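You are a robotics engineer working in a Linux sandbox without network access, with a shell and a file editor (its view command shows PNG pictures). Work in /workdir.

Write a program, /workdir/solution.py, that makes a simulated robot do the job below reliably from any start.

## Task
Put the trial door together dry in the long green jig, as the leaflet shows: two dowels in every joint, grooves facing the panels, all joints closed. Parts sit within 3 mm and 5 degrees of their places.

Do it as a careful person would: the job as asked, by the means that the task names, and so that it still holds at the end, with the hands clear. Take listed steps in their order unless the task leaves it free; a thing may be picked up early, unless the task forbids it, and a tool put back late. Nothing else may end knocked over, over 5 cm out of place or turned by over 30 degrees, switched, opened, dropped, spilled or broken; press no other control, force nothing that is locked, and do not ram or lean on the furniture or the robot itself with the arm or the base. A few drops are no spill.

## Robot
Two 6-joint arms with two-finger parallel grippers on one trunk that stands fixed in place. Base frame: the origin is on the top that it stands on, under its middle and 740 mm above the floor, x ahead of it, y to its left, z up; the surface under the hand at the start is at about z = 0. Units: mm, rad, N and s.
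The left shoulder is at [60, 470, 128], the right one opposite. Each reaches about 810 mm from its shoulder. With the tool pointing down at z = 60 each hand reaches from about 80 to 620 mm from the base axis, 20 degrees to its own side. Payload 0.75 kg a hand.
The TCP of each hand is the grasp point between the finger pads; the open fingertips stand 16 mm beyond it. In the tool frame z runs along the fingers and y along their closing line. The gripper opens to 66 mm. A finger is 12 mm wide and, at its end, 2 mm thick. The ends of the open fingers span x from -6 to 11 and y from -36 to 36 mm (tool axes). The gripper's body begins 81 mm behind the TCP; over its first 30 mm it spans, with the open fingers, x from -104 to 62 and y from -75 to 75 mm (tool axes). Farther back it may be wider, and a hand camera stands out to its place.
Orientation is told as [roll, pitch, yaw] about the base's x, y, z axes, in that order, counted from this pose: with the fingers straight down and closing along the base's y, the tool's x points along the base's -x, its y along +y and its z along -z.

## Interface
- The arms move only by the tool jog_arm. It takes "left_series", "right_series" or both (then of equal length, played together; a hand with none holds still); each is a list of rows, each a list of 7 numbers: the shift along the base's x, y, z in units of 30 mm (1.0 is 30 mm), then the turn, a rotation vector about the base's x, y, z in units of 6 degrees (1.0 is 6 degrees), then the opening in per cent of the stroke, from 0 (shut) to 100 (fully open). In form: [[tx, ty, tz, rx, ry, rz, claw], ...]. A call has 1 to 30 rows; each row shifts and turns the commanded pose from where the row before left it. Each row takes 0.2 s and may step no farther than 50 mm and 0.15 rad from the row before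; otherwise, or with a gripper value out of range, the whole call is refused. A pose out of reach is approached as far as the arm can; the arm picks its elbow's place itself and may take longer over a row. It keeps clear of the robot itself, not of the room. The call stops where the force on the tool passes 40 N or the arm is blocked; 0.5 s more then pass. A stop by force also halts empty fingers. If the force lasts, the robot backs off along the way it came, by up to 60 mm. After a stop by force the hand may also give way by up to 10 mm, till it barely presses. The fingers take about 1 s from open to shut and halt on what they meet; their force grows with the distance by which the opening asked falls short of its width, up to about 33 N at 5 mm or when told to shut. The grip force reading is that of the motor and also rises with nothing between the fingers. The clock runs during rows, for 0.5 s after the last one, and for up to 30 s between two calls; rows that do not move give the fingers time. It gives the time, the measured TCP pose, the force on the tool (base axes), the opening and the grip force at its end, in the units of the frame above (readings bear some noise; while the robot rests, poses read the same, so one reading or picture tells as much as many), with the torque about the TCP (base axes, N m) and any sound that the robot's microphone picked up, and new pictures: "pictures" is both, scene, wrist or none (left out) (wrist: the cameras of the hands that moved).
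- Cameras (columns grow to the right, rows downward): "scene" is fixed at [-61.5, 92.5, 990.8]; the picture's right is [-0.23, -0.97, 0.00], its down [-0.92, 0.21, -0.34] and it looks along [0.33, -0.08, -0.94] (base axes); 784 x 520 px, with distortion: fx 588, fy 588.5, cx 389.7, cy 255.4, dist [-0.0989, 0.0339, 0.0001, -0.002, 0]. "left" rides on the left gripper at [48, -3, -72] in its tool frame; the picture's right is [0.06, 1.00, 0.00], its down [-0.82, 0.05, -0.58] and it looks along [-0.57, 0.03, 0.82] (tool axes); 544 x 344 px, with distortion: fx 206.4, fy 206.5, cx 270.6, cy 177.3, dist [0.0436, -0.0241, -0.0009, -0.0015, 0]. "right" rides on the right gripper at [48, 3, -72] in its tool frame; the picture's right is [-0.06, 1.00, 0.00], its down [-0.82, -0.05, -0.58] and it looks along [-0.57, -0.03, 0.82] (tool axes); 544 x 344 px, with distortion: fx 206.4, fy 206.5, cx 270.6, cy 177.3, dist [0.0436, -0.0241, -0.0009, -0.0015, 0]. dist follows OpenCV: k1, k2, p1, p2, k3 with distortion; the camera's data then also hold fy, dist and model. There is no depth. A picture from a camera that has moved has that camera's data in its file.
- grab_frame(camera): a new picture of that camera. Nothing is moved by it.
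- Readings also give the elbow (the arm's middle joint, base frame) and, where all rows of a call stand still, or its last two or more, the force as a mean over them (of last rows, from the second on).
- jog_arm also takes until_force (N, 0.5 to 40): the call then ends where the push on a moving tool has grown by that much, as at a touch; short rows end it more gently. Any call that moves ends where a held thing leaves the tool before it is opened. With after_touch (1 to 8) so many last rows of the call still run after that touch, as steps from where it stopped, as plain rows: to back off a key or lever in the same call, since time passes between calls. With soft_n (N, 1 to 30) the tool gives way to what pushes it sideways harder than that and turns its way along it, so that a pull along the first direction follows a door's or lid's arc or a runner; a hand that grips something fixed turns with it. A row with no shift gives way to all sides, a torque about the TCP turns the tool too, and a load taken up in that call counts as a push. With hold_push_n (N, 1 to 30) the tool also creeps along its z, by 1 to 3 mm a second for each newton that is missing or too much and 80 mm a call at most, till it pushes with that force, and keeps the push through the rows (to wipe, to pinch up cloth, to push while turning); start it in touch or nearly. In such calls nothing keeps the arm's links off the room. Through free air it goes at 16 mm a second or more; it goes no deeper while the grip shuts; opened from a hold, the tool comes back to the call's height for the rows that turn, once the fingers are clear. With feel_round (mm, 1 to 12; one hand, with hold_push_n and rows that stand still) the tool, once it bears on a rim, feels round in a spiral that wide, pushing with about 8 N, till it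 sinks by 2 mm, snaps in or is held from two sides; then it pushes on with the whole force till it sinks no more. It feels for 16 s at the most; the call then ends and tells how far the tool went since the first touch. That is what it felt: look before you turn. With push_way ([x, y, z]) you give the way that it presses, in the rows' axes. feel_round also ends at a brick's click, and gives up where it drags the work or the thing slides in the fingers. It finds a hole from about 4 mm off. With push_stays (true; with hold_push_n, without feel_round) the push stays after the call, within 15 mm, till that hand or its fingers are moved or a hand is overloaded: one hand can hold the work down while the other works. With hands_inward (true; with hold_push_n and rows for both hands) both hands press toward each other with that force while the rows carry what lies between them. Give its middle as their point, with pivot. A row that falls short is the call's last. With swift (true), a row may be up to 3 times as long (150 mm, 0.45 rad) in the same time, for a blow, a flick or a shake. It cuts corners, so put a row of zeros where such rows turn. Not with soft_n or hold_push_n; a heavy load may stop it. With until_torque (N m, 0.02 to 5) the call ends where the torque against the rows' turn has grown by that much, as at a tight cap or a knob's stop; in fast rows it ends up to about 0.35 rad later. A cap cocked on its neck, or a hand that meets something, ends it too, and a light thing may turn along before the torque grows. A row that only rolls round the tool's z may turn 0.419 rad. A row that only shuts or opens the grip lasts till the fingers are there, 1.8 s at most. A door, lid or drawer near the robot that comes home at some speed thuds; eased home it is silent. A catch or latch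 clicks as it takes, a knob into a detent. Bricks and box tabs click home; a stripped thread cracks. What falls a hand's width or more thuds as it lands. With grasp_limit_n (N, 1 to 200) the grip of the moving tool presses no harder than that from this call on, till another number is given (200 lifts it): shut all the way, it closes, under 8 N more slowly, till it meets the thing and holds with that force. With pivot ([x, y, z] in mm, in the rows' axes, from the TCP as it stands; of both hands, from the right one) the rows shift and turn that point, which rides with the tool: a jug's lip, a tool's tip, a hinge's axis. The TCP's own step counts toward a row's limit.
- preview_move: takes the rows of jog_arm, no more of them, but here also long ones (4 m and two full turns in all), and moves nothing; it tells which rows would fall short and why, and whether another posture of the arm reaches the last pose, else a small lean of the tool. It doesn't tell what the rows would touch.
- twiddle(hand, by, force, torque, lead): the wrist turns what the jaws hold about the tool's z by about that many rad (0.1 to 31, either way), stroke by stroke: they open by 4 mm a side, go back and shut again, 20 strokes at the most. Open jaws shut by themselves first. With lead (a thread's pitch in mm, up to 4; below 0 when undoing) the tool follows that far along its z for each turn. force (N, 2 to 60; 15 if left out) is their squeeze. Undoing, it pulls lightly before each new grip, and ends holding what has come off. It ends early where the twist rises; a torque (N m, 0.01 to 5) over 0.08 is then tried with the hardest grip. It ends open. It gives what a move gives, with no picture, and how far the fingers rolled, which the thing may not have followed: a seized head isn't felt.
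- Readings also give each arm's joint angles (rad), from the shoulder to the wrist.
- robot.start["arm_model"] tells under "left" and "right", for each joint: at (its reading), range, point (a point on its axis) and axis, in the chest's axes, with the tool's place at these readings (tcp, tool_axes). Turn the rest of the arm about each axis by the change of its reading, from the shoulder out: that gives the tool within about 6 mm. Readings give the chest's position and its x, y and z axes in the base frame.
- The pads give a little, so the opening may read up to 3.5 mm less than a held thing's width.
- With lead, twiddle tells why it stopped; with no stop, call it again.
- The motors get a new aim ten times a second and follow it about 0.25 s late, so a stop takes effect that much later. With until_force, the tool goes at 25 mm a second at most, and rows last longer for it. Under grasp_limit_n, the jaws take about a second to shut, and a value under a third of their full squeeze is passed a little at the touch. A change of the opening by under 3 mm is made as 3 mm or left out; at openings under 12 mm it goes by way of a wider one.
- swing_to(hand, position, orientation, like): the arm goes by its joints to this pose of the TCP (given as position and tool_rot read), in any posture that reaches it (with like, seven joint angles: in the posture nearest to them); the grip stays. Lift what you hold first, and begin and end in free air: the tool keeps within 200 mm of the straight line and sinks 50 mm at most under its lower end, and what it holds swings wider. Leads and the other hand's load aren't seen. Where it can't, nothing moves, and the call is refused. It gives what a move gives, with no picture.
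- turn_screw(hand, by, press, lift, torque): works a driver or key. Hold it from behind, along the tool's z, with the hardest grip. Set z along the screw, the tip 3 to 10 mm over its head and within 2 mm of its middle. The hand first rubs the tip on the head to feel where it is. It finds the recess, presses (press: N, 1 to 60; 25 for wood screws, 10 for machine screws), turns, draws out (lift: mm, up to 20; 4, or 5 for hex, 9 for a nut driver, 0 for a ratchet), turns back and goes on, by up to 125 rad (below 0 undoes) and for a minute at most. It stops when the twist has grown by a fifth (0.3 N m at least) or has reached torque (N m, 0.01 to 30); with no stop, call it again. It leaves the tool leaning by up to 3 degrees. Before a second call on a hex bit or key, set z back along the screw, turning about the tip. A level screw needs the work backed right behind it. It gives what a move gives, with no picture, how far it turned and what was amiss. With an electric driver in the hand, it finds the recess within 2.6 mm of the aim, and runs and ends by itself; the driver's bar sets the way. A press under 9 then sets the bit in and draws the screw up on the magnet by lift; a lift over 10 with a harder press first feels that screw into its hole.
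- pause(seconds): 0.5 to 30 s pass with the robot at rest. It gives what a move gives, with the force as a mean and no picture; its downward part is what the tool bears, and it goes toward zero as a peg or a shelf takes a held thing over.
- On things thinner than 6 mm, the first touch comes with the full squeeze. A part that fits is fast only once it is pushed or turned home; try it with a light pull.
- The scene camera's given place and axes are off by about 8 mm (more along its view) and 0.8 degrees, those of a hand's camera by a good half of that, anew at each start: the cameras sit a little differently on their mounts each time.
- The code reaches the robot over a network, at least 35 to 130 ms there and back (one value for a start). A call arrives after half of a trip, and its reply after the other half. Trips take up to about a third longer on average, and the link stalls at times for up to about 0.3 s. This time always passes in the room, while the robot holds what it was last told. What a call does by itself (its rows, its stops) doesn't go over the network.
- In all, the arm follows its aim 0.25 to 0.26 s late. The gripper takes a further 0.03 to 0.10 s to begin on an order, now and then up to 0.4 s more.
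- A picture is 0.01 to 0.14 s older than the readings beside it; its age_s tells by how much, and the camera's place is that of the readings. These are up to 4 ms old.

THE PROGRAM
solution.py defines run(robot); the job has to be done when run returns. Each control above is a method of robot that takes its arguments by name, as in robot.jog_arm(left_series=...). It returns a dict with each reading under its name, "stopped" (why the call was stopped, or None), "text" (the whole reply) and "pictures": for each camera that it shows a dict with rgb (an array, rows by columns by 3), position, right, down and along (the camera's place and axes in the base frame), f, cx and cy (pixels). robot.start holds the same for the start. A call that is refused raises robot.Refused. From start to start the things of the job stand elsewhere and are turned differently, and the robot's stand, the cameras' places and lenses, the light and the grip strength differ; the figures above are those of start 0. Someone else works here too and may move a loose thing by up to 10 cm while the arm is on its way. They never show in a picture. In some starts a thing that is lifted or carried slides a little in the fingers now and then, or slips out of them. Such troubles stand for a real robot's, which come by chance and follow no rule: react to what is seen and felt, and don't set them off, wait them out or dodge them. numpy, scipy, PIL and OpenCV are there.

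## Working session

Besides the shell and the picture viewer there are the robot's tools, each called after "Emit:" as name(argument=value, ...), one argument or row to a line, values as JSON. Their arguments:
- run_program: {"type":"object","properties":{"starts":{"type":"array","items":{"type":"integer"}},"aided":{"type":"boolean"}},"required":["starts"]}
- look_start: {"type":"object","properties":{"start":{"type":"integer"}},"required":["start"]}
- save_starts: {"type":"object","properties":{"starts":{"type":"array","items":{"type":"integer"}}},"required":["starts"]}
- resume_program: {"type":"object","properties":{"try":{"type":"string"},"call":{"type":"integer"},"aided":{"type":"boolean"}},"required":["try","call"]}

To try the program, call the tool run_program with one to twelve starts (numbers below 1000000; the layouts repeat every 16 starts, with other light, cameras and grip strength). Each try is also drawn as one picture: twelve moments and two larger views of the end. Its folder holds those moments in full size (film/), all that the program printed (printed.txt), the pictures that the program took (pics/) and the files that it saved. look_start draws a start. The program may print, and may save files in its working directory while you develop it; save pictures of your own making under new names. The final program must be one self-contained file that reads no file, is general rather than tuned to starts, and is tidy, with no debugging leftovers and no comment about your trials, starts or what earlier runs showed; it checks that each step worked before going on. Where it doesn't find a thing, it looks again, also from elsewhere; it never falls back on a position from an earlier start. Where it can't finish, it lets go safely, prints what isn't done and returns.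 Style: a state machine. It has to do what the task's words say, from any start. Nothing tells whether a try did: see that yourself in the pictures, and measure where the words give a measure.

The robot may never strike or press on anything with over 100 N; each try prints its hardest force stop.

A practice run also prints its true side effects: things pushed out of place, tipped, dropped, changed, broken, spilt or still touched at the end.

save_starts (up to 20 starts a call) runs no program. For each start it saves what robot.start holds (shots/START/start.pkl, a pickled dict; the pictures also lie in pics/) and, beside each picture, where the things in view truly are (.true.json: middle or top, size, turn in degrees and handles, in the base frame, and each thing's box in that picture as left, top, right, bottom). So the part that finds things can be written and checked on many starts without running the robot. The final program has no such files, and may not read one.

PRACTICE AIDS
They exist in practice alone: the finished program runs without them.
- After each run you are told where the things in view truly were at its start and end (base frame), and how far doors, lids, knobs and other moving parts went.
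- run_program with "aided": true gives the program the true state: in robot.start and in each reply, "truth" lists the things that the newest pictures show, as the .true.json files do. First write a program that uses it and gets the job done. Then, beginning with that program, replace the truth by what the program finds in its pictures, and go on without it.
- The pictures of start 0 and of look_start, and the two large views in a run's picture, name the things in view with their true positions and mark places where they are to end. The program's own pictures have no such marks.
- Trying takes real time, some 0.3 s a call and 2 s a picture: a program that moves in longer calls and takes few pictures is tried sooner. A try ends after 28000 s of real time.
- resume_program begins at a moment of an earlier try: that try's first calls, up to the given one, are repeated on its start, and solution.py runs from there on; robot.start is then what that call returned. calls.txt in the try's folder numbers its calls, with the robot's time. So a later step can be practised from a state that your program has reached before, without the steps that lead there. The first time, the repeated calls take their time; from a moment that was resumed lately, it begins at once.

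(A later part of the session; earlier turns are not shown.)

```bash
cd /workdir && cat src/f_job.py | sed -n 520,980p
```

```text
        poses = [self.tool_for(self.hover(APPROACH)), self.tool_for(self.seat()), *self.covering()[1:]]
        self.make_way(self.hand, poses)
        self.rig.travel(self.hand, poses[0])
        self.rig.relax(self.hand)
        sight = -140 * SIDE[self.hand] * Y if self.piece.shape is UPPER_RAIL else self.lip() / 2
        self.watch(OTHER[self.hand], apply(self.hover(0), sight), poses)
        self.look_at_load(2)
        if self.piece.shape is UPPER_RAIL:  # its place along the door shows well only from the front
            self.watch(OTHER[self.hand], apply(self.hover(0), sight), poses, FRONT_VIEWS)
            self.look_at_load()
        log('  held', fd(difference(self.piece.grip @ self.part.place.value, np.eye(4))))
        if self.piece.shape is FALLEN_RAIL:
            return "offer"
        return "slide" if self.piece.sideways else "poise"

    def slide(self):
        """Slides the part's foot onto its neighbour, swaying till groove and panel meet."""
        self.settle(lambda: self.hover(5), self.lip(), (0.9, 1.5, 1.5))
        self.shove(self.hover(-9), 0.25, 1.6 + self.visits["slide"])
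        return "zip" if self.piece.shape is PANEL or self.aside() > 0.8 else "poise"

    def zip(self):
        """Works the part's foot on into the groove, and lets its top follow."""
        rig, hand, shape = self.rig, self.hand, self.piece.shape
        for attempt in range(3):
            foot, top = np.maximum(self.aside() - (5, 2), (-4.5, -1))
            goal = self.ajar(foot, SLIDE_HEIGHT[shape], (top - foot) / 150)
            self.shove(goal, 0.5, 0.8 + attempt + self.visits["zip"])
            if self.aside() < 0.8:
                break
        if self.aside() > ENGAGED:
            raise Trouble("the panel does not find the groove")
        if shape is PANEL:
            rig.sweep(hand, rig.line(hand, [self.tool_for(self.ajar(0, GROOVE_DEEP + 5, 0))], step=1.5), self.in_tool())
        return "poise"

    def shove(self, goal, step, sway):
        """Moves the part slowly to a pose while its foot sways through the door, and looks how far it has got."""
        path = self.rig.line(self.hand, [self.tool_for(goal)], step)
        self.rig.sweep(self.hand, path, self.in_tool(self.lip()), (min(sway, 5.5), 0), pace=0.5)
        log('  slid blind', fd(self.miss(self.seat(), self.lip())), self.rig.force(self.hand))
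        self.look_at_load(3)
        log('  slid', fd(self.miss(self.seat(), self.lip())), 'aside', round(self.aside(), 1), round(self.aside(150), 1))

    def poise(self):
        """Aims the part at its seat."""
        self.settle(self.poised, 0 * Z, LEEWAYS[self.piece.shape])
        return "lower"

    def lower(self):
        """Lowers the part onto the door, and bears on it and rocks it there to make it enter."""
        rig, hand, piece = self.rig, self.hand, self.piece
        rig.sweep(hand, rig.sink(hand, self.in_tool(), self.height() - piece.entry + 3), self.in_tool())
        log('  lower', fd(self.miss(self.seat())), rig.force(hand))
        self.misses.append(self.miss(self.mouth())[[0, 1, 5]] * (1, 1, piece.shape.size[1] / 2))
        for sway, force in (((), 6), ((1.2, 1.2, DEG * (piece.shape is UPPER_RAIL)), 4.5)):
            rig.sweep(hand, rig.sink(hand, self.in_tool(), 0.5), self.in_tool(), sway, force)
            log('  lower', sway, fd(self.miss(self.seat())), rig.force(hand))
            if self.height() < piece.entry - (0.7 if piece.shape is PANEL else 1.8):
                return "push"
        tight = piece.dowel_in(LOWER_RAIL) or (piece.shape in UPRIGHTS and self.visits["lower"] > 2)
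        if piece.shape is PANEL or (tight and self.height() < piece.entry - 0.7):
            return "push"
        raise Trouble("the part does not enter")

    def push(self):
        """Pushes the part on till it sits or its dowels bite, and sees that it has not just slid in the fingers."""
        rig, hand, shape = self.rig, self.hand, self.piece.shape
        if shape is DOWEL:
            rig.sweep(hand, rig.sink(hand, FINGERTIP, 0.5), FINGERTIP, (), 8)
            rig.relax(hand)
            return "release"
        hold = Hold(rig, hand, FINGERTIP, self.tool_for(self.ajar(-(shape is PANEL), 0, 0)))
        for _ in range(7 if shape is LOWER_RAIL else 3):
            before = self.height()
            rig.drive({hand: hold.stroke((0, 1.5), 6 if shape is PANEL else 8)})
            log('  pushed', fd(self.miss(self.seat())), hold.off(), rig.force(hand))
            if self.height() > before - 1 and norm(hold.off()[:2]) < 1.5:
                break
        rig.relax(hand)
        self.look_at_load(3)
        log('  seen', fd(self.miss(self.seat())))
        if not -3 < self.height() < self.piece.entry - 1.3 or min(self.aside(), self.aside(150)) > ENGAGED:
            raise Trouble("the part does not enter")
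        if shape in UPRIGHTS:
            goal = raised(self.seat(), self.height())
            self.nudge(lambda: goal, self.pinch(), (1, 1, 3, 0.05, 0.05, 0.05))
        return "release"

    def release(self):
        rig, hand, piece = self.rig, self.hand, self.piece
        self.lodge(self.height())
        rig.jaws(hand, piece.shape.size[0] + 14)
        way = Z + 0.6 * SIDE[hand] * Y * (piece.shape is not DOWEL)
        rig.go(hand, pose(way * (piece.shape.size[2] + 18 - self.pinch()[2])) @ self.world.tool(hand), step=10)
        return "press" if piece.shape is DOWEL else "check"

    def press(self):
        """Presses the part home: with the palms where the door would rock away, else with the fingertips."""
        if self.piece.shape is UPPER_RAIL:
            touches = self.straddle()
        else:
            self.attend()
            touches = [self.cover() if self.piece.dowel_in(*UPRIGHTS) else self.touch()]
        peek(self)
        try:
            self.bear_on(touches)
        finally:
            self.lift_off(touches)
        self.lodge(0)
        return "check"

    def lodge(self, height):
        """Takes the part to stand in the door at about this height over its seat."""
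        piece = self.piece
        spread = SEATED_PLAY[piece.shape] + np.array([0, 0, 2, 0.005, 0.003, 0]) * (piece.shape is not DOWEL)
        self.world.put(self.part, piece.support.body, raised(piece.seat, max(height, 0)), spread)
        piece.body = self.part

    def overhead(self, hand):
        """The steepest pose in which a hand has its fingertips just over the seated part."""
        return steepest(hand, apply(raised(self.seat(), self.height() + 4), self.piece.shape.size[2] * Z))

    def astride(self, hand, away=0.0):
        """The pose in which a hand's palm lies on an end of the top rail, or is so far away from that end."""
        side, axes = SIDE[hand], self.seat()[:3, :3]
        top = apply(self.world.place(self.part), (0, (RAIL_LONG / 2 + away) * side, RAIL_HIGH + away / 8))
        return pose(top, axes @ pointing(-90 * side, 3 + away / 3)) @ pose(-PALM)

    def covering(self):
        """For a dowel in an upright: a rib of the palm, and the hand's pose when that has pressed the dowel home."""
        piece, side = self.piece, SIDE[self.hand]
        if not piece.dowel_in(*UPRIGHTS):
            return ()
        upright = self.seat(piece.support)
        top = upright @ piece.seat @ pose(DOWEL_LONG * Z, pointing(-90 * side))
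        within_reach = inverse(self.hand, raised(top @ pose(-PALM_RIBS[0]), piece.entry))[2] > 42 * DEG
        rib = PALM_RIBS[0 if within_reach and (top - upright)[1, 3] * side > 0 else 1]
        rib = rib + X * (0, 0, 1.5, -1.5)[self.visits["press"] % 4]
        return rib, top @ pose(-rib)

    def attend(self):
        """Brings the hand that reaches it most steeply over the seated part, and has the other watch."""
        rig, shape = self.rig, self.piece.shape
        goals = {hand: self.overhead(hand) for hand in ([self.hand] if shape is DOWEL else SIDE)}
        self.hand = hand = min(goals, key=lambda hand: np.arccos(-goals[hand][2, 2]) + 10 * DEG * (hand != self.hand))
        if span(self.world.tool(hand), goals[hand]) > 45:
            poses = [raised(goals[hand], 20), raised(goals[hand], -25), *self.covering()[1:]]
            self.make_way(hand, poses)
            rig.arms[hand].opening = shape.size[0] + 20
            rig.travel(hand, poses[0])
            self.watch(OTHER[hand], apply(self.plumb(), shape.size[2] / 2 * Z), poses)
            self.look_at_door()

    def touch(self):
        """Sets the fingertips on the part; they stand apart on an upright, which would rock away."""
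        rig, world, hand, piece = self.rig, self.world, self.hand, self.piece
        dowel, spot, axes = piece.shape is DOWEL, piece.shape.size[2] * Z, self.overhead(hand)[:3, :3]
        top = apply(raised(self.seat(), self.height()) if dowel else world.place(self.part), spot)
        opening, edge = (0.0, 3.5) if dowel else (7.0, 5.0)
        tip = FINGERTIP + X * min(-30 * axes[2, 0], edge)
        rig.jaws(hand, opening)
        way = rig.effects(hand, tip)[:3, 1]
        rig.bring(hand, pose(top + 4 * way / way[2], axes) @ pose(-tip), tip, (0.6, 0.8 if dowel else 1.5, 1.5))
        rig.follow({hand: rig.sink(hand, tip, (apply(world.tool(hand), tip) - top)[2])})
        log('  touch', hand, round(tip[0], 1), rig.width(hand), apply(world.tool(hand), tip) - top)
        return Touch(rig, hand, tip, apply(self.seat(), spot)[2], self.miss(self.seat(), spot)[:2] * (not dowel))

    def cover(self):
        """Brings the palm over a dowel in an upright.  The fingers flank the upright, which keeps it plumb."""
        rig, hand, way_out = self.rig, self.hand, self.world.tool(self.hand)
        over = pose((0, self.splay(), self.piece.entry))
        rig.jaws(hand, 56.0)
        rig.go(hand, raised(over @ self.covering()[1], 3), step=10)
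        self.look([hand])
        rib, home = self.covering()
        log('  over', hand, rib[0], apply(self.world.tool(hand) - home, rib), rig.force(hand), round(over[1, 3], 1))
        rig.bring(hand, over @ home, rib, (1, 0.8, 2))
        rig.jaws(hand, THICK + 1)
        log('  touch', hand, rib[0], rig.width(hand), apply(self.world.tool(hand) - home, rib))
        return Hold(rig, hand, rib, home, way_out, over[1, 3])

    def straddle(self):
        """Lays both palms on the top rail.  The fingers flank the stiles, which keeps the open joints from buckling."""
        rig, world = self.rig, self.world
        for hand in SIDE:
            rig.arms[hand].opening = 66.0
            rig.travel(hand, self.astride(hand, 85))
        self.look(SIDE, self.neighbours())
        rig.follow({hand: rig.line(hand, [raised(self.astride(hand, away), 7) for away in (30, 0)], 10)
                    for hand in SIDE})
        for hand in SIDE:
            rig.jaws(hand, THICK + 1)
        peek(self)
        rig.follow({hand: rig.line(hand, [self.astride(hand)], 2) for hand in SIDE})
        log('  touch', 'both', *[(apply(world.tool(h) - self.astride(h), PALM), rig.force(h)) for h in SIDE])
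        home = self.seat() @ inv(world.place(self.part))
        return [Hold(rig, hand, PALM, home @ self.astride(hand), self.astride(hand, 85)) for hand in SIDE]

    def bear_on(self, touches):
        """Presses harder and harder, swaying so that no dowel jams, till the part sinks no more near its seat."""
        shape, force, hardest = self.piece.shape, 10, min(25 + 3 * self.visits["press"], 31)
        sway = (0.8, 1.1) if shape is DOWEL else (0, 1.6)
        enough, rounds, creep = (25, 30, 0.2) if shape is UPPER_RAIL else (16, 20, 0.4)
        heights = np.array([touch.off()[2] for touch in touches])
        for _ in range(rounds):
            before, eased = heights, 3 * np.clip(heights.max() - heights - 2.5, 0, 2)
            try:
                self.rig.drive({touch.hand: touch.stroke(sway, force - less) for touch, less in zip(touches, eased)})
            except Trouble:
                hardest = force - 3
            heights = np.array([touch.off()[2] for touch in touches])
            log('  press', force, np.round(sway, 2), *[(t.hand[0] + ' %s %s') % (t.off(), self.rig.force(t.hand).round()) for t in touches]); peek(self)
            if heights.min() < -3.5 or (heights - before).max() > 4:
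                raise Trouble("the fingers have come off the part")
            low, sunk = heights.max() < 3.2, (before - heights).max()
            if low and sunk < creep and force >= min(enough, hardest):
                return
            if force < enough if low else sunk < 4:
                force += 4 if force < 18 else 3
            force = min(force, hardest)
            if shape is UPPER_RAIL:
                sway = (0, 1.6 if low or sunk > 0.7 else min(sway[1] + 0.4, 3.6))
        raise Trouble("the part does not go home")

    def lift_off(self, touches):
        """Eases the press and takes the fingertips off the part without dragging or pulling it."""
        rig, height = self.rig, np.mean([touch.off()[2] for touch in touches])
        if -3.5 < height < self.height() + 4:
            rig.drive({touch.hand: touch.stroke((), 5) for touch in touches})
            self.lodge(height - 1)
        for touch in touches:
            rig.relax(touch.hand)
            log('  left at', touch.off(), rig.width(touch.hand))
            if touch.way_out is not None:
                rig.jaws(touch.hand, 66.0)
            elif rig.width(touch.hand) > rig.arms[touch.hand].opening + 1:
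                rig.jaws(touch.hand, self.piece.shape.size[0] + 4)
        rig.follow({touch.hand: rig.sink(touch.hand, touch.tip, -8) for touch in touches})
        for touch in touches:
            clear = raised(self.world.tool(touch.hand), 12 + max(self.height() - height, 0))
            rig.go(touch.hand, clear if touch.way_out is None else touch.way_out, step=8)

    def revisit(self):
        """Brings both hands back to a piece that is already in the door."""
        if self.piece.shape is not UPPER_RAIL:
            self.attend()
        return "check"

    def check(self):
        """Measures how the part sits, and ticks the piece off if it is home and plumb."""
        piece, shape = self.piece, self.piece.shape
        in_rail, in_upright = piece.dowel_in(LOWER_RAIL), piece.dowel_in(*UPRIGHTS)
        if in_upright:
            self.world.loosen(piece.support.body, (0, 0, 0, 0.01, 0.01, 0))
        if shape is UPPER_RAIL:
            for hand in (self.hand, OTHER[self.hand]):
                self.watch(hand, apply(self.seat(), 140 * SIDE[hand] * Y), [])
        if not in_rail:
            self.look_at_door()
        off = self.miss(self.seat(), shape.size[2] * Z)
        log('  RESULT', piece.name, fd(off), round(self.part.share, 2), round(self.lean(), 1))
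        if (self.part.share < 0.4 and shape is not DOWEL) or off[2] < -3.5:
            raise Trouble("the part is not seen in its place")
        if off[2] + abs(off[3]) * shape.size[1] / 2 > (3 if shape is PANEL else 1.8):
            self.trouble = "the part is not home"
            if shape in (LOWER_RAIL, PANEL) or (in_rail and abs(off[2] - 10.3) < 1.3):
                raise Trouble(self.trouble)
            return "press"
        lean = abs(self.splay()) - 0.7 if in_upright else max(abs(off[:2]))
        if in_upright: log('  splay', round(self.splay(), 1), round(piece.support.body.share, 2))
        if shape not in (LOWER_RAIL, PANEL) and lean > 1.5 + 0.5 * self.visits["press"]:
            self.trouble = "the part leans"
            return "press"
        self.done.append(self.todo.pop(0))
        self.visits, self.misses = Counter(), []
        rail = self.done[0]
        rail.seat[1, 3] = rail.body.place.value[1, 3]
        self.assume_seated()
        return "choose"

    # -- states that mend

    def lift(self):
        """Lifts the part just off the door, to be aimed anew.  A dowel that takes the rail along had entered."""
        rig, hand, support = self.rig, self.hand, self.piece.support.body
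        rig.relax(hand)
        start, share = self.world.tool(hand), support.share
        rig.go(hand, raised(start, self.piece.entry + 6 - self.height()), step=3)
        self.look_at_load(3)
        if self.piece.dowel_in(LOWER_RAIL) and support.share < 0.6 * share:
            rig.go(hand, start, step=2)
            return "push"
        return "back_off" if self.visits["lift"] % 8 == 0 else "poise"

    def back_off(self):
        """Takes the part off the door the way it came, unless a groove would drag a panel along."""
        if self.piece.sideways and self.aside() < ENGAGED:
            return "zip"
        self.draw_back()
        return "carry"

    def draw_back(self):
        tool, goal = self.world.tool(self.hand), self.tool_for(self.hover(APPROACH))
        self.rig.go(self.hand, raised(tool, goal[2, 3] - tool[2, 3]), goal, step=4)

    def straighten(self):
        """Rights a door that has tipped: a free hand grips its top, where that belongs, and pushes it down."""
        rig, lean, hand = self.rig, self.lean(), OTHER[self.hand] if self.holding() else self.hand
        piece = max(self.standing(), key=lambda piece: (piece.shape is UPPER_RAIL, piece.seat[1, 3] * SIDE[hand]))
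        _, long, high = piece.shape.size
        top = apply(self.seat(piece), (0, 0, high + self.height() * (piece is self.piece)))
        over = steepest(hand, top + (0.8 * lean, (long - WIDE) / 2 * SIDE[hand], 30))
        if self.holding():
            self.draw_back()
        elif self.piece.body:
            self.lodge(self.height())
        self.assume_seated(lean / (RAIL_HIGH + UPRIGHT_LONG))
        rig.jaws(hand, 66.0)
        for arm in (hand, OTHER[hand]):
            laden = arm == self.part.bearer and self.piece.shape is not DOWEL
            rig.travel(arm, self.hoisted[arm] if laden else HOME[arm])
        rig.travel(hand, over)
        hold = Hold(rig, hand, FINGERTIP, pose((-0.8 * lean, 0, -48)) @ over)
        rig.go(hand, raised(over, -48), hold.home, step=3)
        self.assume_seated()
        rig.jaws(hand, 0.0)
        for _ in range(2):
            rig.drive({hand: hold.stroke((1.5, 0), 4)})
        rig.relax(hand)
        rig.jaws(hand, 66.0)
        rig.go(hand, raised(self.world.tool(hand), 45), step=10)
        return "carry" if self.holding() else "revisit"

    def regrip(self):
        """Takes hold again of a part that sits amiss."""
        self.grip_top()
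        return "lift"

    def let_go(self):
        """Opens the hand and draws it back."""
        rig, world, hand, piece = self.rig, self.world, self.hand, self.piece
        if piece.body and self.holding():
            return "release"
        rig.jaws(hand, piece.shape.size[0] + 20)
        rig.go(hand, raised(world.tool(hand), 90 if piece.body and piece.shape is UPPER_RAIL else 45), step=10)
        return "revisit" if piece.body else "search"

    def search(self):
        """Looks for the part anew, from more and more places; a dowel is found by its rack."""
        if self.piece.shape is FALLEN_RAIL:
            self.piece, self.todo = self.todo[1], self.todo[1:]
        rig, world, shape, pictures, found = self.rig, self.world, self.piece.shape, [], []
        hole = (inv(world.place(self.rack)) @ self.source)[:3, 3]
        if self.part in world.bodies:
            world.bodies.remove(self.part)
        self.part = self.piece.body = None
        for outlooks in ((0, 1), (2, 6)):
            for hand in SIDE:
                for T in [self.outlooks(hand)[k] for k in outlooks] + [HOME[hand]]:
                    if Space(rig, hand, opening=66.0).room(T) > 20:
                        rig.arms[hand].opening = 66.0
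                        rig.travel(hand, T)
                        pictures.append(rig.picture(hand))
            pictures.append(rig.picture("scene"))
            if shape is not DOWEL:
                found = find_standing(world, pictures, [shape] + [FALLEN_RAIL] * (shape in RAILS))
            elif track(world, pictures, self.rack, (0.5, 0.2, 0.1, 1e-4, 1e-4, 0.002)) > 0.5:
                found = [world.add(DOWEL, pose(hole), RACKED_PLAY, self.rack)]
            rig.take(rig.reply)
            if found:
                break
        else:
            raise Trouble("the part cannot be found")
        place = world.place(found[0])
        if shape is STILE and place[:3, 1] @ self.source[:3, 1] < 0:
            world.turn_about(found[0])
        if found[0].shape is FALLEN_RAIL:
            hand = "left" if place[1, 3] > 0 else "right"
            aloft = inv(world.place(self.jig)) @ pose((185, 80 * SIDE[hand], 240))
            self.todo.insert(0, Piece("fallen rail", FALLEN_RAIL, hand, (self.done + self.todo)[0].support, aloft))
        return "choose"

    def offer(self):
        """Holds out a rail that has lain flat, and is gripped by its edges, with its upper edge to the other hand."""
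        rig, giver, taker, rail = self.rig, self.hand, OTHER[self.hand], self.todo[1]
        front = [(-RAIL_HIGH / 2, y, THICK / 2) for y in range(-120, 121, 10)]
        grooved = note('groove', shade(self.world, [rig.picture(taker)], self.part, front, 4.5 * Z)) < 0.8
        way = -1 if grooved == (rail.shape is LOWER_RAIL) else 1
        on_edge = pose((-way * RAIL_HIGH / 2, 0, THICK / 2), rot(90 * DEG * way * Y))
        rail.hand, rail.grip = taker, grip_at(taker, 20, RAIL_HIGH - 16, 36)
        grips = {giver: self.piece.grip, taker: on_edge @ rail.grip}
        spaces = {hand: Space(rig, hand, ignore=[self.part], other_poses=[HOME[OTHER[hand]]]) for hand in SIDE}

        def room(place):
            return min(spaces[hand].room(place @ grips[hand] @ pose(-back * Z), 3) for hand in SIDE for back in (0, 45))

        places = [self.seat() @ pose((x, 0, z), rot(-roll * DEG * way * Y))
                  for x, z, roll in product((0, 20, 40), (-90, -55, -15, 25), (35, 45, 55))]
        log('  offer', way, [round(room(place)) for place in places])
        rig.travel(taker, HOME[taker])
        rig.travel(giver, self.tool_for(max(places, key=room)))
        self.world.put(self.part, giver, self.part.place.value @ on_edge, np.divide(UNSURE, 4))
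        self.part.shape, self.source = rail.shape, self.source @ on_edge
        self.piece, self.todo, self.hand = rail, self.todo[1:], taker
        return "take_over"

    def take_over(self):
        """Takes the rail from the other hand by its faces."""
        rig, world, hand, giver = self.rig, self.world, self.hand, OTHER[self.hand]
        if not self.holding():
            rig.jaws(hand, THICK + 16)
            rig.travel(hand, world.place(self.part) @ raised(self.piece.grip, 45))
            note('offered', track(world, self.look([hand]), self.part, RACKED_PLAY))
            self.close_on(world.place(self.part))
        rig.jaws(giver, RAIL_HIGH + 16)
        rig.go(giver, world.tool(giver) @ pose(-45 * Z), step=10)
        self.source = self.seat()
        return "carry"

    # -- states that end

    def give_up(self):
        """Takes a part that is still in the hand back to where it came from."""
        if not self.part or self.part.bearer not in SIDE or self.piece.body:
            return "withdraw"
        rig, goal = self.rig, self.tool_for(self.source)
        self.hand = hand = self.part.bearer
        rim = RACK_TOP - RACK_FLOOR if self.part.shape is DOWEL else HOLDER_TOP - HOLDER_FLOOR
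        rig.go(hand, raised(self.world.tool(hand), 20), step=5)
        self.make_way(hand, [goal, raised(goal, 60)])
        rig.travel(hand, raised(goal, 50))
        self.look_at_load(2, alone=True)
        self.nudge(lambda: raised(self.source, rim + 4), 0 * Z, (0.6, 0.6, 2, 0.01, 0.01, 0.01))
        path = rig.line(hand, [self.tool_for(raised(self.source, rim - 9))], step=0.3)
        rig.sweep(hand, path, self.in_tool(), (2.5, 2.5), pace=0.7)
        rig.go(hand, self.tool_for(self.source), step=3)
        return "withdraw"

    def withdraw(self):
        if self.holding():
            self.world.put(self.part, None, self.world.place(self.part), UNSURE)
            self.rig.jaws(self.hand, self.part.shape.size[0] + 16)
            self.rig.go(self.hand, raised(self.world.tool(self.hand), 45), step=10)
        return "retire"

    def retire(self):
        for hand in SIDE:
            self.rig.travel(hand, HOME[hand])
        return "report"

    def report(self):
        if self.done and not self.todo:
            print("The door is together.")
        else:
            print("Not done:", ", ".join(piece.name for piece in self.todo) or "the whole door", f"({self.trouble})")


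def run(robot):
    Job(robot).run()
```

```bash
cd /workdir && cat src/e_motion.py; cat dev/lr; ls runs/069_start108; dev/lr 069_start108 350 400 220
```

```text
# ------------------------------------------------------------------------------------ motion

class Trouble(Exception):
    """A step did not go as it should."""


# What stands fixed round the station, as poses and half sizes: the camera's post, the walls on the left
# and behind the bench, and the two leaflets as far forward as they may lean.
FIXTURES = [(pose((0, 0, 400)), (25, 25, 400)), (pose((300, 700, 400)), (900, 90, 900)),
            (pose((760, 0, 400)), (90, 1200, 900))]
FIXTURES += [(pose((465, y, 0), rot(Y * 31 * DEG)) @ pose((50, 0, 150)), (50, 290, 150)) for y in (40, -780)]
ROW_UNITS = np.repeat([30, 6 * DEG], 3)
LEVERS = np.array([450, 450, 350, 220, 220, 180])  # about how far the hand goes as each joint turns


def joint_line(start, end, step):
    return list(np.linspace(start, end, int(norm((end - start) * LEVERS) / step) + 2)[1:])


class Space:
    """The room that an arm and its load have among the things and beside the other arm."""

    def __init__(self, rig, hand, floor=36.0, ignore=(), other_poses=(), opening=None):
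        world, other = rig.world, OTHER[hand]
        self.hand, self.floor, self.opening = hand, floor, opening or max(rig.width(hand), rig.arms[hand].opening)
        boxes = FIXTURES + [(world.place(b) @ pose(b.shape.limits.mean(0)), b.shape.size / 2)
                            for b in world.bodies if b.bearer != hand and b not in ignore]
        self.frames, self.halves = inv([T for T, _ in boxes]), np.array([half for _, half in boxes])
        self.other = np.vstack([arm_balls(other, inverse(other, T), rig.width(other))
                                for T in other_poses or [world.tool(other)]])
        self.load = np.zeros((0, 4))
        for body in world.bodies:
            if body.bearer == hand:
                radius, (low, high) = body.shape.size[0] / 2, body.shape.limits
                grid = [np.linspace(a + radius, b - radius, 1 + int((b - a) / 18)) for a, b in zip(low, high)]
                centres = apply(body.place.value, np.stack(np.meshgrid(*grid), -1).reshape(-1, 3))
                self.load = np.c_[centres, np.full(len(centres), radius)]

    def gaps(self, T, spare=0.0):
        """The arm's gap to each obstacle at a pose of the tool; the last is far below zero if it is out of reach."""
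        q = inverse(self.hand, T)
        balls = np.vstack([arm_balls(self.hand, q, self.opening), np.c_[apply(T, self.load[:, :3]), self.load[:, 3]]])
        centres, radii = balls[:, :3], balls[:, 3]
        local = centres @ self.frames[:, :3, :3].transpose(0, 2, 1) + self.frames[:, None, :3, 3]
        things = box_distance(local, self.halves[:, None])
        arm = (cdist(centres, self.other[:, :3]) - self.other[:, 3]).min(1) - 10
        gaps = (np.vstack([things, arm, centres[:, 2] - self.floor]) - radii).min(1)
        return np.append(gaps, 1000 if comfortable(self.hand, q, spare) else -1000)

    def room(self, T, spare=0.0):
        return self.gaps(T, spare).min()

    def route(self, start, goal, margin=18.0):
        """Waypoints of a short way that keeps a margin, which may shrink toward what is near the way's ends."""
        random, ends = np.random.default_rng(0), [(T, self.gaps(T)) for T in (start, goal)]

        def free(q):
            T, wanted = forward(self.hand, q)[0], margin
            for end, gaps in ends:
                way = span(T, end)
                wanted = np.minimum(wanted, np.r_[gaps[:-1] - 2 + 0.08 * way, gaps[-1] if way < 50 else margin])
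            return np.allclose(inverse(self.hand, T), q) and (self.gaps(T) >= wanted).all()

        def grow(tree, aim):
            branch = min(tree, key=lambda path: norm((path[-1] - aim) * LEVERS))
            steps = list(takewhile(free, joint_line(branch[-1], aim, 12)))
            tree += [branch + steps[:count] for count in (len(steps) // 2, len(steps)) if count]
            return branch + steps

        roots = np.array([inverse(self.hand, T) for T in (start, goal)])
        trees, aim, paths = [[[root]] for root in roots], roots[1], [None, None]
        for attempt in range(1500):
            first = attempt % 2
            paths[first] = grow(trees[first], aim)
            paths[1 - first] = grow(trees[1 - first], paths[first][-1])
            if np.allclose(paths[0][-1], paths[1][-1]):
                break
            share = np.clip(random.uniform(-0.5, 1.5), 0, 1)
            aim = (1 - share, share) @ roots + random.normal(0, random.choice((25, 60, 150)), 6) / LEVERS
        else:
            raise Trouble("there is no free way")
        way = paths[0] + paths[1][-2::-1]
        for _ in range(80 * bool(attempt)):
            a, b = sorted(random.choice(len(way), 2, replace=False))
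            shortcut = joint_line(way[a], way[b], 12)
            if len(shortcut) < b - a and all(map(free, random.permutation(shortcut))):
                way[a + 1:b + 1] = shortcut
        return [forward(self.hand, q)[0] for q in way[:0:-2][::-1]]


class Arm:
    """The commanded state of an arm, and the dead band that friction gives each of its joints."""

    # The middle and the half width of the bands, and what each mm of lever of the hand's weight adds to them.
    MIDDLE = DEG * np.array([(0, 0.21, -0.04, 0.03, -0.07, 0), (0, -0.00344, -0.00084, -0.0054, -0.0031, 0)])
    HALF = DEG * np.array([(0.125, 0.16, 0.22, 0.155, 0.225, 0.12), (0, 0.0021, 0.00085, 0.0004, 0.0005, 0)])
    SCATTER = np.repeat([0.38, 0.13 * DEG], 3)  # of the pose that a call ends at
    GIVE = DEG / np.array([3000, 4000, 7000, 1800, 2800, 1000])  # of each joint, for a torque of 1 N mm

    def __init__(self, hand, reply):
        self.hand, self.aim, self.opening = hand, read_pose(reply, hand), 66.0

    def lead(self, q, ways):
        """By how much the command has to lead joints that move these ways, or that are to stay put."""
        lever = -effects(self.hand, q, -100 * Z)[2]
        return self.MIDDLE[0] + self.MIDDLE[1] * lever + np.sign(ways) * (self.HALF[0] + self.HALF[1] * abs(lever))

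    def commands(self, q, postures, strain=0.0):
        """Commanded poses that take the joints through postures and ease them to rest; a strain makes them push."""
        aims, ways = [self.aim], np.zeros(6)
        for count, posture in enumerate(postures, 1):
            change = posture - q
            moves = np.abs(change) > np.where(change * ways > 0, 0.0, 0.02 * DEG)
            q, ways = q + change * moves, np.where(moves, change, ways)
            command = q + self.lead(q, ways) + strain * min(count / 3, 1)
            aims += straight(aims[-1], forward(self.hand, command)[0], 31)
        almost = shifted(aims[-1], 0.07 * difference(aims[-2], aims[-1]))
        return [*aims[1:-1], almost, aims[-1], aims[-1], aims[-1]]

    def rows(self, aims):
        rows = []
        for aim in aims:
            step = np.round(difference(aim, self.aim) / ROW_UNITS, 3)
            rows.append([*map(float, step), float(np.clip(self.opening / 0.66, 0, 100))])
            self.aim = shifted(self.aim, step * ROW_UNITS)
        return rows


class Rig:
    """The robot, moved in true poses: its errors, as far as the world knows them, are allowed for."""

    def __init__(self, robot):
        self.robot, self.reply = robot, robot.start
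        self.arms = {h: Arm(h, self.reply) for h in SIDE}
        told = {name: Picture(name, data, self.reply).told for name, data in self.reply["pictures"].items()}
        self.world = World(told["scene"], {h: inv(read_pose(self.reply, h)) @ told[h] for h in SIDE},
                           {h: read_posture(self.reply, h) for h in SIDE})

    def take(self, reply):
        self.reply = reply
        for hand in SIDE:
            self.world.moved(hand, read_posture(reply, hand))

    def width(self, hand):
        return self.reply[hand + "_grip_width"]

    def force(self, hand):
        return np.array(self.reply.get(hand + "_mean force", self.reply[hand + "_ft_force"]))

    def picture(self, camera):
        data = self.robot.grab_frame(camera=camera)["pictures"][camera]
        return self.world.mask(Picture(camera, data, self.reply))

    def play(self, aims):
        """Sends commanded poses, one for each row.  Tells whether the call was cut short."""
        count = max(map(len, aims.values()))
        for first in range(0, count, 30):
            series = {h + "_series": self.arms[h].rows((a + a[-1:] * count)[first:min(first + 30, count)])
                      for h, a in aims.items()}
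            self.take(self.robot.jog_arm(**series))
            if self.reply["stopped"] or "out of reach" in self.reply["text"]:
                for hand in SIDE:
                    self.arms[hand].aim = read_pose(self.reply, hand)
                return True
        return False

    def swing(self, hand, command):
        """Gives the joints a command outright, which leaves the commanded pose exactly known."""
        aim = forward(hand, command)[0]
        angles = Rotation.from_matrix(aim[:3, :3] @ TOOL_DOWN).as_euler("xyz")
        self.take(self.robot.swing_to(hand=hand, position=aim[:3, 3].tolist(), orientation=angles.tolist(),
                                      like=np.insert(command, 2, 0).tolist()))
        self.arms[hand].aim = aim

    def relax(self, hand):
        """Lets an arm stay where it is without pushing."""
        q = self.world.q[hand]
        try:
            self.swing(hand, q + self.arms[hand].lead(q, 0))
        except self.robot.Refused:
            log('  RELAX REFUSED')
            self.play({hand: self.arms[hand].commands(q, [q])})

    def drive(self, aims):
        if self.play(aims):
            for hand in SIDE:
                self.relax(hand)
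            raise Trouble("a move was cut short")

    def follow(self, paths):
        """Takes one arm or both through lists of joint readings."""
        self.drive({hand: self.arms[hand].commands(self.world.q[hand], path) for hand, path in paths.items()})

    def line(self, hand, waypoints, step=24.0):
        """Joint readings along straight lines through true poses."""
        poses = [self.world.tool(hand)]
        for goal in waypoints:
            poses += straight(poses[-1], goal, step)
        return np.array([inverse(hand, T) - self.world.joint_error(hand) for T in poses[1:]])

    def go(self, hand, *waypoints, step=24.0):
        self.follow({hand: self.line(hand, waypoints, step)})

    def travel(self, hand, goal):
        """Goes to a pose by a way that is clear of everything known."""
        self.go(hand, *Space(self, hand).route(self.world.tool(hand), goal))

    def effects(self, hand, point):
        return effects(hand, self.world.q[hand] + self.world.joint_error(hand), point)

    def nudge(self, hand, goal, point, limits):
        """A fine move by only those joints that are worth their scatter, judged at a point of the tool."""
        wanted = np.r_[difference(goal @ pose(point), self.world.tool(hand) @ pose(point)) / limits, np.zeros(6)]
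        gains = np.r_[self.effects(hand, point) / np.reshape(limits, (6, 1)), np.eye(6) / (6 * DEG)]
        scatter = np.minimum(norm(inv(self.effects(hand, 0 * Z)) * Arm.SCATTER, axis=1), 0.2 * DEG)
        choices = []
        for used in list(product((0, 1), repeat=6))[1:]:
            change = np.linalg.lstsq(gains * used, wanted, rcond=1e-9)[0] * used
            left = np.abs(gains @ change - wanted)
            choices.append((norm(np.maximum(left, 8 * left - 4))**2 + norm(gains * used * scatter)**2, change))
        q, change = self.world.q[hand], min(choices, key=lambda choice: choice[0])[1]
        self.follow({hand: joint_line(q, q + change, 8)})

    def bring(self, hand, goal, point, leeway):
        """Moves an empty hand straight to a pose, till a point of it is within so much of its place."""
        self.go(hand, goal, step=7)
        for _ in range(5):
            if (np.abs(apply(goal, point) - apply(self.world.tool(hand), point)) < leeway).all():
                return
            self.nudge(hand, goal, point, (*leeway, 0.025, 0.025, 0.025))

    def sink(self, hand, point, depth):
        """Joint readings that lower a point of the tool by the shoulder alone, so that it cannot stray."""
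        q = self.world.q[hand]
        return joint_line(q, q - np.eye(6)[1] * depth / self.effects(hand, point)[2, 1], 3)

    def steer(self, hand, point, shift):
        """Joint readings that shift a point of the tool a little by the shoulder and the wrist, which rub least."""
        joints = np.eye(6)[:, [1, 3, 4, 5]]
        gains = self.effects(hand, point)[[0, 1, 2, 5]] @ joints
        return self.world.q[hand] + joints @ np.linalg.solve(gains, [*shift, 0])

    def stroke(self, hand, path, point, sway=(), force=0.0, pace=1.0, slack=False):
        """Commands to follow a path in touch and bear down; a slack stroke does not insist on the path's start.

        Meanwhile a point of the tool sways along x and y, and about z and y, by as many of these as are given.
        """
        gains, sway = self.effects(hand, point), np.pad(sway, (0, 4 - len(sway)))
        moves = np.vstack([np.pad(inv(gains[[0, 1, 5], 3:]).T, ((0, 0), (3, 0))), inv(gains)[:, 4]])
        path = [*path] + [path[-1]] * (26 - len(path) if sway.any() else 3 * bool(force))
        k = np.arange(1, len(path) + 1)[:, None]
        figure = np.sin(pace * k * (1.1, 0.75, 0.55, 1.1)) * np.minimum(np.minimum(k, k[::-1] - 1) / 6, 1) * sway
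        start = path[0] if slack else self.world.q[hand]
        return self.arms[hand].commands(start, path + figure @ moves, -gains[2] * Arm.GIVE * force)

    def sweep(self, hand, *stroke, **how):
        self.drive({hand: self.stroke(hand, *stroke, **how)})

    def jaws(self, hand, opening):
        self.arms[hand].opening = opening
        self.drive({hand: [self.arms[hand].aim] * 3})


class Touch:
    """A hand's fingertips on a point of a seated part, which belongs at a level and leans by so much."""

    def __init__(self, rig, hand, tip, level, lean):
        self.rig, self.hand, self.tip, self.lean, self.way_out = rig, hand, tip, lean, None
        self.drift = np.array([level / 250, 0])  # by which a hand strays as it presses
        self.aim = np.append(apply(rig.world.tool(hand), tip)[:2] - lean, level)

    def off(self):
        return apply(self.rig.world.tool(self.hand), self.tip) - self.aim

    def stroke(self, sway, force):
        """Commands for a round of pressing, which also steers the door toward plumb."""
        off = self.off()[:2]
        self.drift = np.clip(self.drift + 0.2 * (off - self.lean), -2, 2) * any(sway)
        self.lean = self.lean - np.clip(0.6 * self.lean, -1.5, 1.5)
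        shift = np.append(-np.clip(0.6 * off, -1.5, 1.5) - self.drift, -0.5)
        return self.rig.stroke(self.hand, [self.rig.steer(self.hand, self.tip, shift)], self.tip, sway, force)


class Hold(Touch):
    """A hand that bears on a part with its grip or its palm, and keeps over its pose when the part is home.

    It meets a part that leans along the door where that is, and draws it plumb once it bears on it.
    """

    def __init__(self, rig, hand, tip, home, way_out=None, lean=0.0):
        self.rig, self.hand, self.tip, self.home, self.way_out, self.lean = rig, hand, tip, home, way_out, lean
        self.drift, self.aim, self.height = np.zeros(2), apply(home, tip), np.inf

    def stroke(self, sway, force):
        off = self.off() - self.lean * Y
        self.drift = np.clip(self.drift + 0.3 * np.clip(off[:2], -1.5, 1.5), -2, 2)
        if off[2] > self.height - 4 or off[2] < 2:
            self.lean -= np.clip(self.lean, -2, 2)
        self.height = off[2]
        goal = pose(np.append(-self.drift, off[2] - 0.5) + self.lean * Y) @ self.home
        return self.rig.stroke(self.hand, self.rig.line(self.hand, [goal]), self.tip, sway, force + 5, slack=True)
#!/bin/bash
# lr run from to [width]: log lines between two calls
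grep -v 'CHECKPOINT $' /workdir/runs/$1/log.txt | sed 's/np.float64//g; s/CHECKPOINT/##/; s/  */ /g' | awk -v a=$2 -v b=$3 -F'[][]' '/^\[[0-9]+\]/{n=$2} n>=a && n<=b' | cut -c1-${4:-170}
calls.txt
ck.00
film
film.png
log.txt
pics
printed.txt
rec.00
rec.01
solution.py
[351] touch left 3.0 6.2 [-0.29 0.52 0.32]
[352] press 10 [0. 1.6] l [ 0.02 0.25 11.06] [ 0. 0. 12.]
[353] press 14 [0. 1.6] l [-0.01 0.9 7.85] [-1. 1. 11.]
[354] press 18 [0. 1.6] l [1.08 0.05 0.68] [ 3. -2. 15.]
[355] press 18 [0. 1.6] l [ 0.22 -0.47 0.42] [-1. 1. 21.]
[357] left at [-0.18 -0.5 0.6 ] 6.2
[359] ## check left stile t=865
[361] look [0.87 0.77 0.97 0. 0. 0.98]
[361] look door 0.98
[361] RESULT left stile [-0.44 -0.87 -0.26 0.28 -0.12 -0.08] 0.98 -0.1
[361] ## choose left stile t=865
[361] grip right 28 0 45 29.1 60
[361] grip right 28 0 48 28.6 64
[361] grip right 28 0 51 28.2 68
[361] ## reach left panel t=865
[364] look [0. 0.]
[364] look part 0.87
[364] ## grasp left panel t=879
[366] width 4.5 25.4
[366] ## hoist left panel t=883
[369] look [0. 0.]
[369] look load 0.71
[369] held 55 [ 0.35 2. -0.58 0.79 -0.16 -0.33]
[369] ## carry left panel t=887
[370] STOP stopped in row 11 (right hand): the held thing left the tool; the commanded pose is now the measured one
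[372] TROUBLE carry a move was cut short
[372] ## let_go left panel t=893
[374] ## search left panel t=896
[400] TROUBLE search the part cannot be found
[400] ## search left panel t=962
```

```bash
cd /workdir && sed -n 362,376p runs/069_start108/calls.txt | cut -c1-400; ls runs/069_start108/pics | tail -40; cat runs/069_start108/printed.txt | tail -8; cat /tmp/v2.py; grep -h "held thing left" runs/0[3-6]*/log.txt | wc -l
```

```text
362 872.4 s jog_arm
363 878.8 s jog_arm
364 878.9 s grab_frame
365 881.7 s jog_arm
366 883.3 s jog_arm
367 885.9 s jog_arm
368 887.3 s jog_arm
369 887.3 s grab_frame
370 891.0 s jog_arm
371 891.8 s swing_to
372 892.6 s swing_to
373 894.0 s jog_arm
374 896.2 s jog_arm
375 901.4 s jog_arm
376 901.5 s grab_frame
563_scene.json
563_scene.png
565_left.json
565_left.png
567_left.json
567_left.png
570_right.json
570_right.png
572_right.json
572_right.png
575_right.json
575_right.png
576_scene.json
576_scene.png
578_left.json
578_left.png
580_left.json
580_left.png
582_left.json
582_left.png
585_right.json
585_right.png
587_right.json
587_right.png
589_right.json
589_right.png
590_scene.json
590_scene.png
592_left.json
592_left.png
594_left.json
594_left.png
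597_right.json
597_right.png
599_right.json
599_right.png
602_right.json
602_right.png
603_scene.json
603_scene.png
Not done: left panel, muntin, right panel, right stile, dowel in the left stile, dowel in the left stile, dowel in the muntin, dowel in the muntin, dowel in the right stile, dowel in the right stile, top rail (the part cannot be found)
state None left panel done 8
exec(open('/workdir/dev/dbg.py').read())
r=Run(sys.argv[1]); ims=[]
for n in map(int,sys.argv[2:]):
    j=r.state(n+1); w=j.world; p=r.pic(n,w)
    ims+=[label(cv2.resize(p.rgb,None,fx=1.5,fy=1.5,interpolation=cv2.INTER_CUBIC),n),overlay(w,p,1.5)]
sheet(ims,2)
13
```

View /workdir/runs/069_start108/film.png

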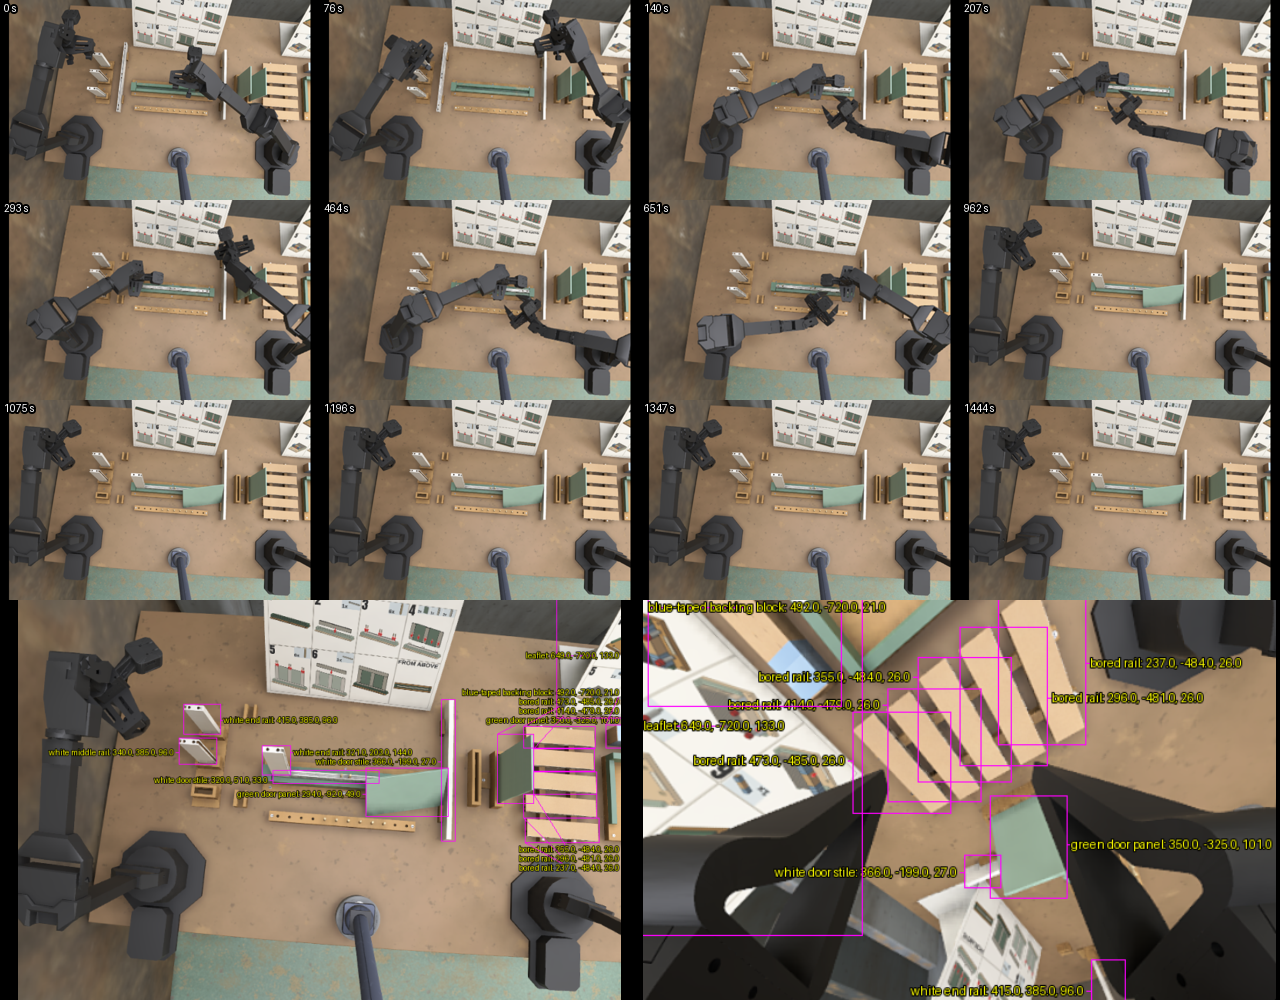

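```bash
cd /workdir && for f in runs/0[3-6]*/log.txt; do if grep -q "held thing left" $f; then echo "== $f"; grep -B3 "held thing left" $f | grep -E "CHECKPOINT [a-z]|held thing" | sed 's/CHECKPOINT/##/; s/; the commanded.*//' | cut -c1-140; fi; done
```

```text
== runs/033_start19/log.txt
[464] ## hoist muntin t=1093
[465] STOP stopped in row 8 (left hand): the held thing left the tool
== runs/041_start37/log.txt
[407] ## grasp muntin t=986
[411] ## hoist muntin t=993
[412] STOP stopped in row 7 (left hand): the held thing left the tool
[793] STOP stopped in row 27 (left hand): the held thing left the tool
== runs/041_start38/log.txt
[34] ## grasp bottom rail t=103
[37] ## hoist bottom rail t=109
[38] STOP stopped in row 10 (left hand): the held thing left the tool
== runs/053_start61/log.txt
[33] ## grasp bottom rail t=100
[40] ## hoist bottom rail t=114
[41] STOP stopped in row 5 (left hand): the held thing left the tool
== runs/054_start62/log.txt
[42] STOP stopped in row 3 (left hand): the held thing left the tool
== runs/059_start72/log.txt
[365] ## grasp left panel t=903
[368] ## hoist left panel t=908
[370] STOP stopped in row 4 (right hand): the held thing left the tool
== runs/069_start102/log.txt
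[34] ## grasp bottom rail t=104
[37] ## hoist bottom rail t=110
[38] STOP stopped in row 6 (left hand): the held thing left the tool
== runs/069_start105/log.txt
[424] ## grasp left panel t=1042
[427] ## hoist left panel t=1048
[428] STOP stopped in row 9 (right hand): the held thing left the tool
[831] ## grasp top rail t=2075
[834] ## hoist top rail t=2081
[836] STOP stopped in row 3 (right hand): the held thing left the tool
== runs/069_start106/log.txt
[415] ## grasp muntin t=1050
[419] ## hoist muntin t=1058
[420] STOP stopped in row 9 (left hand): the held thing left the tool
[513] ## grasp left panel t=1294
[515] ## hoist left panel t=1299
[516] STOP stopped in row 6 (right hand): the held thing left the tool
== runs/069_start108/log.txt
[369] ## carry left panel t=887
[370] STOP stopped in row 11 (right hand): the held thing left the tool
```

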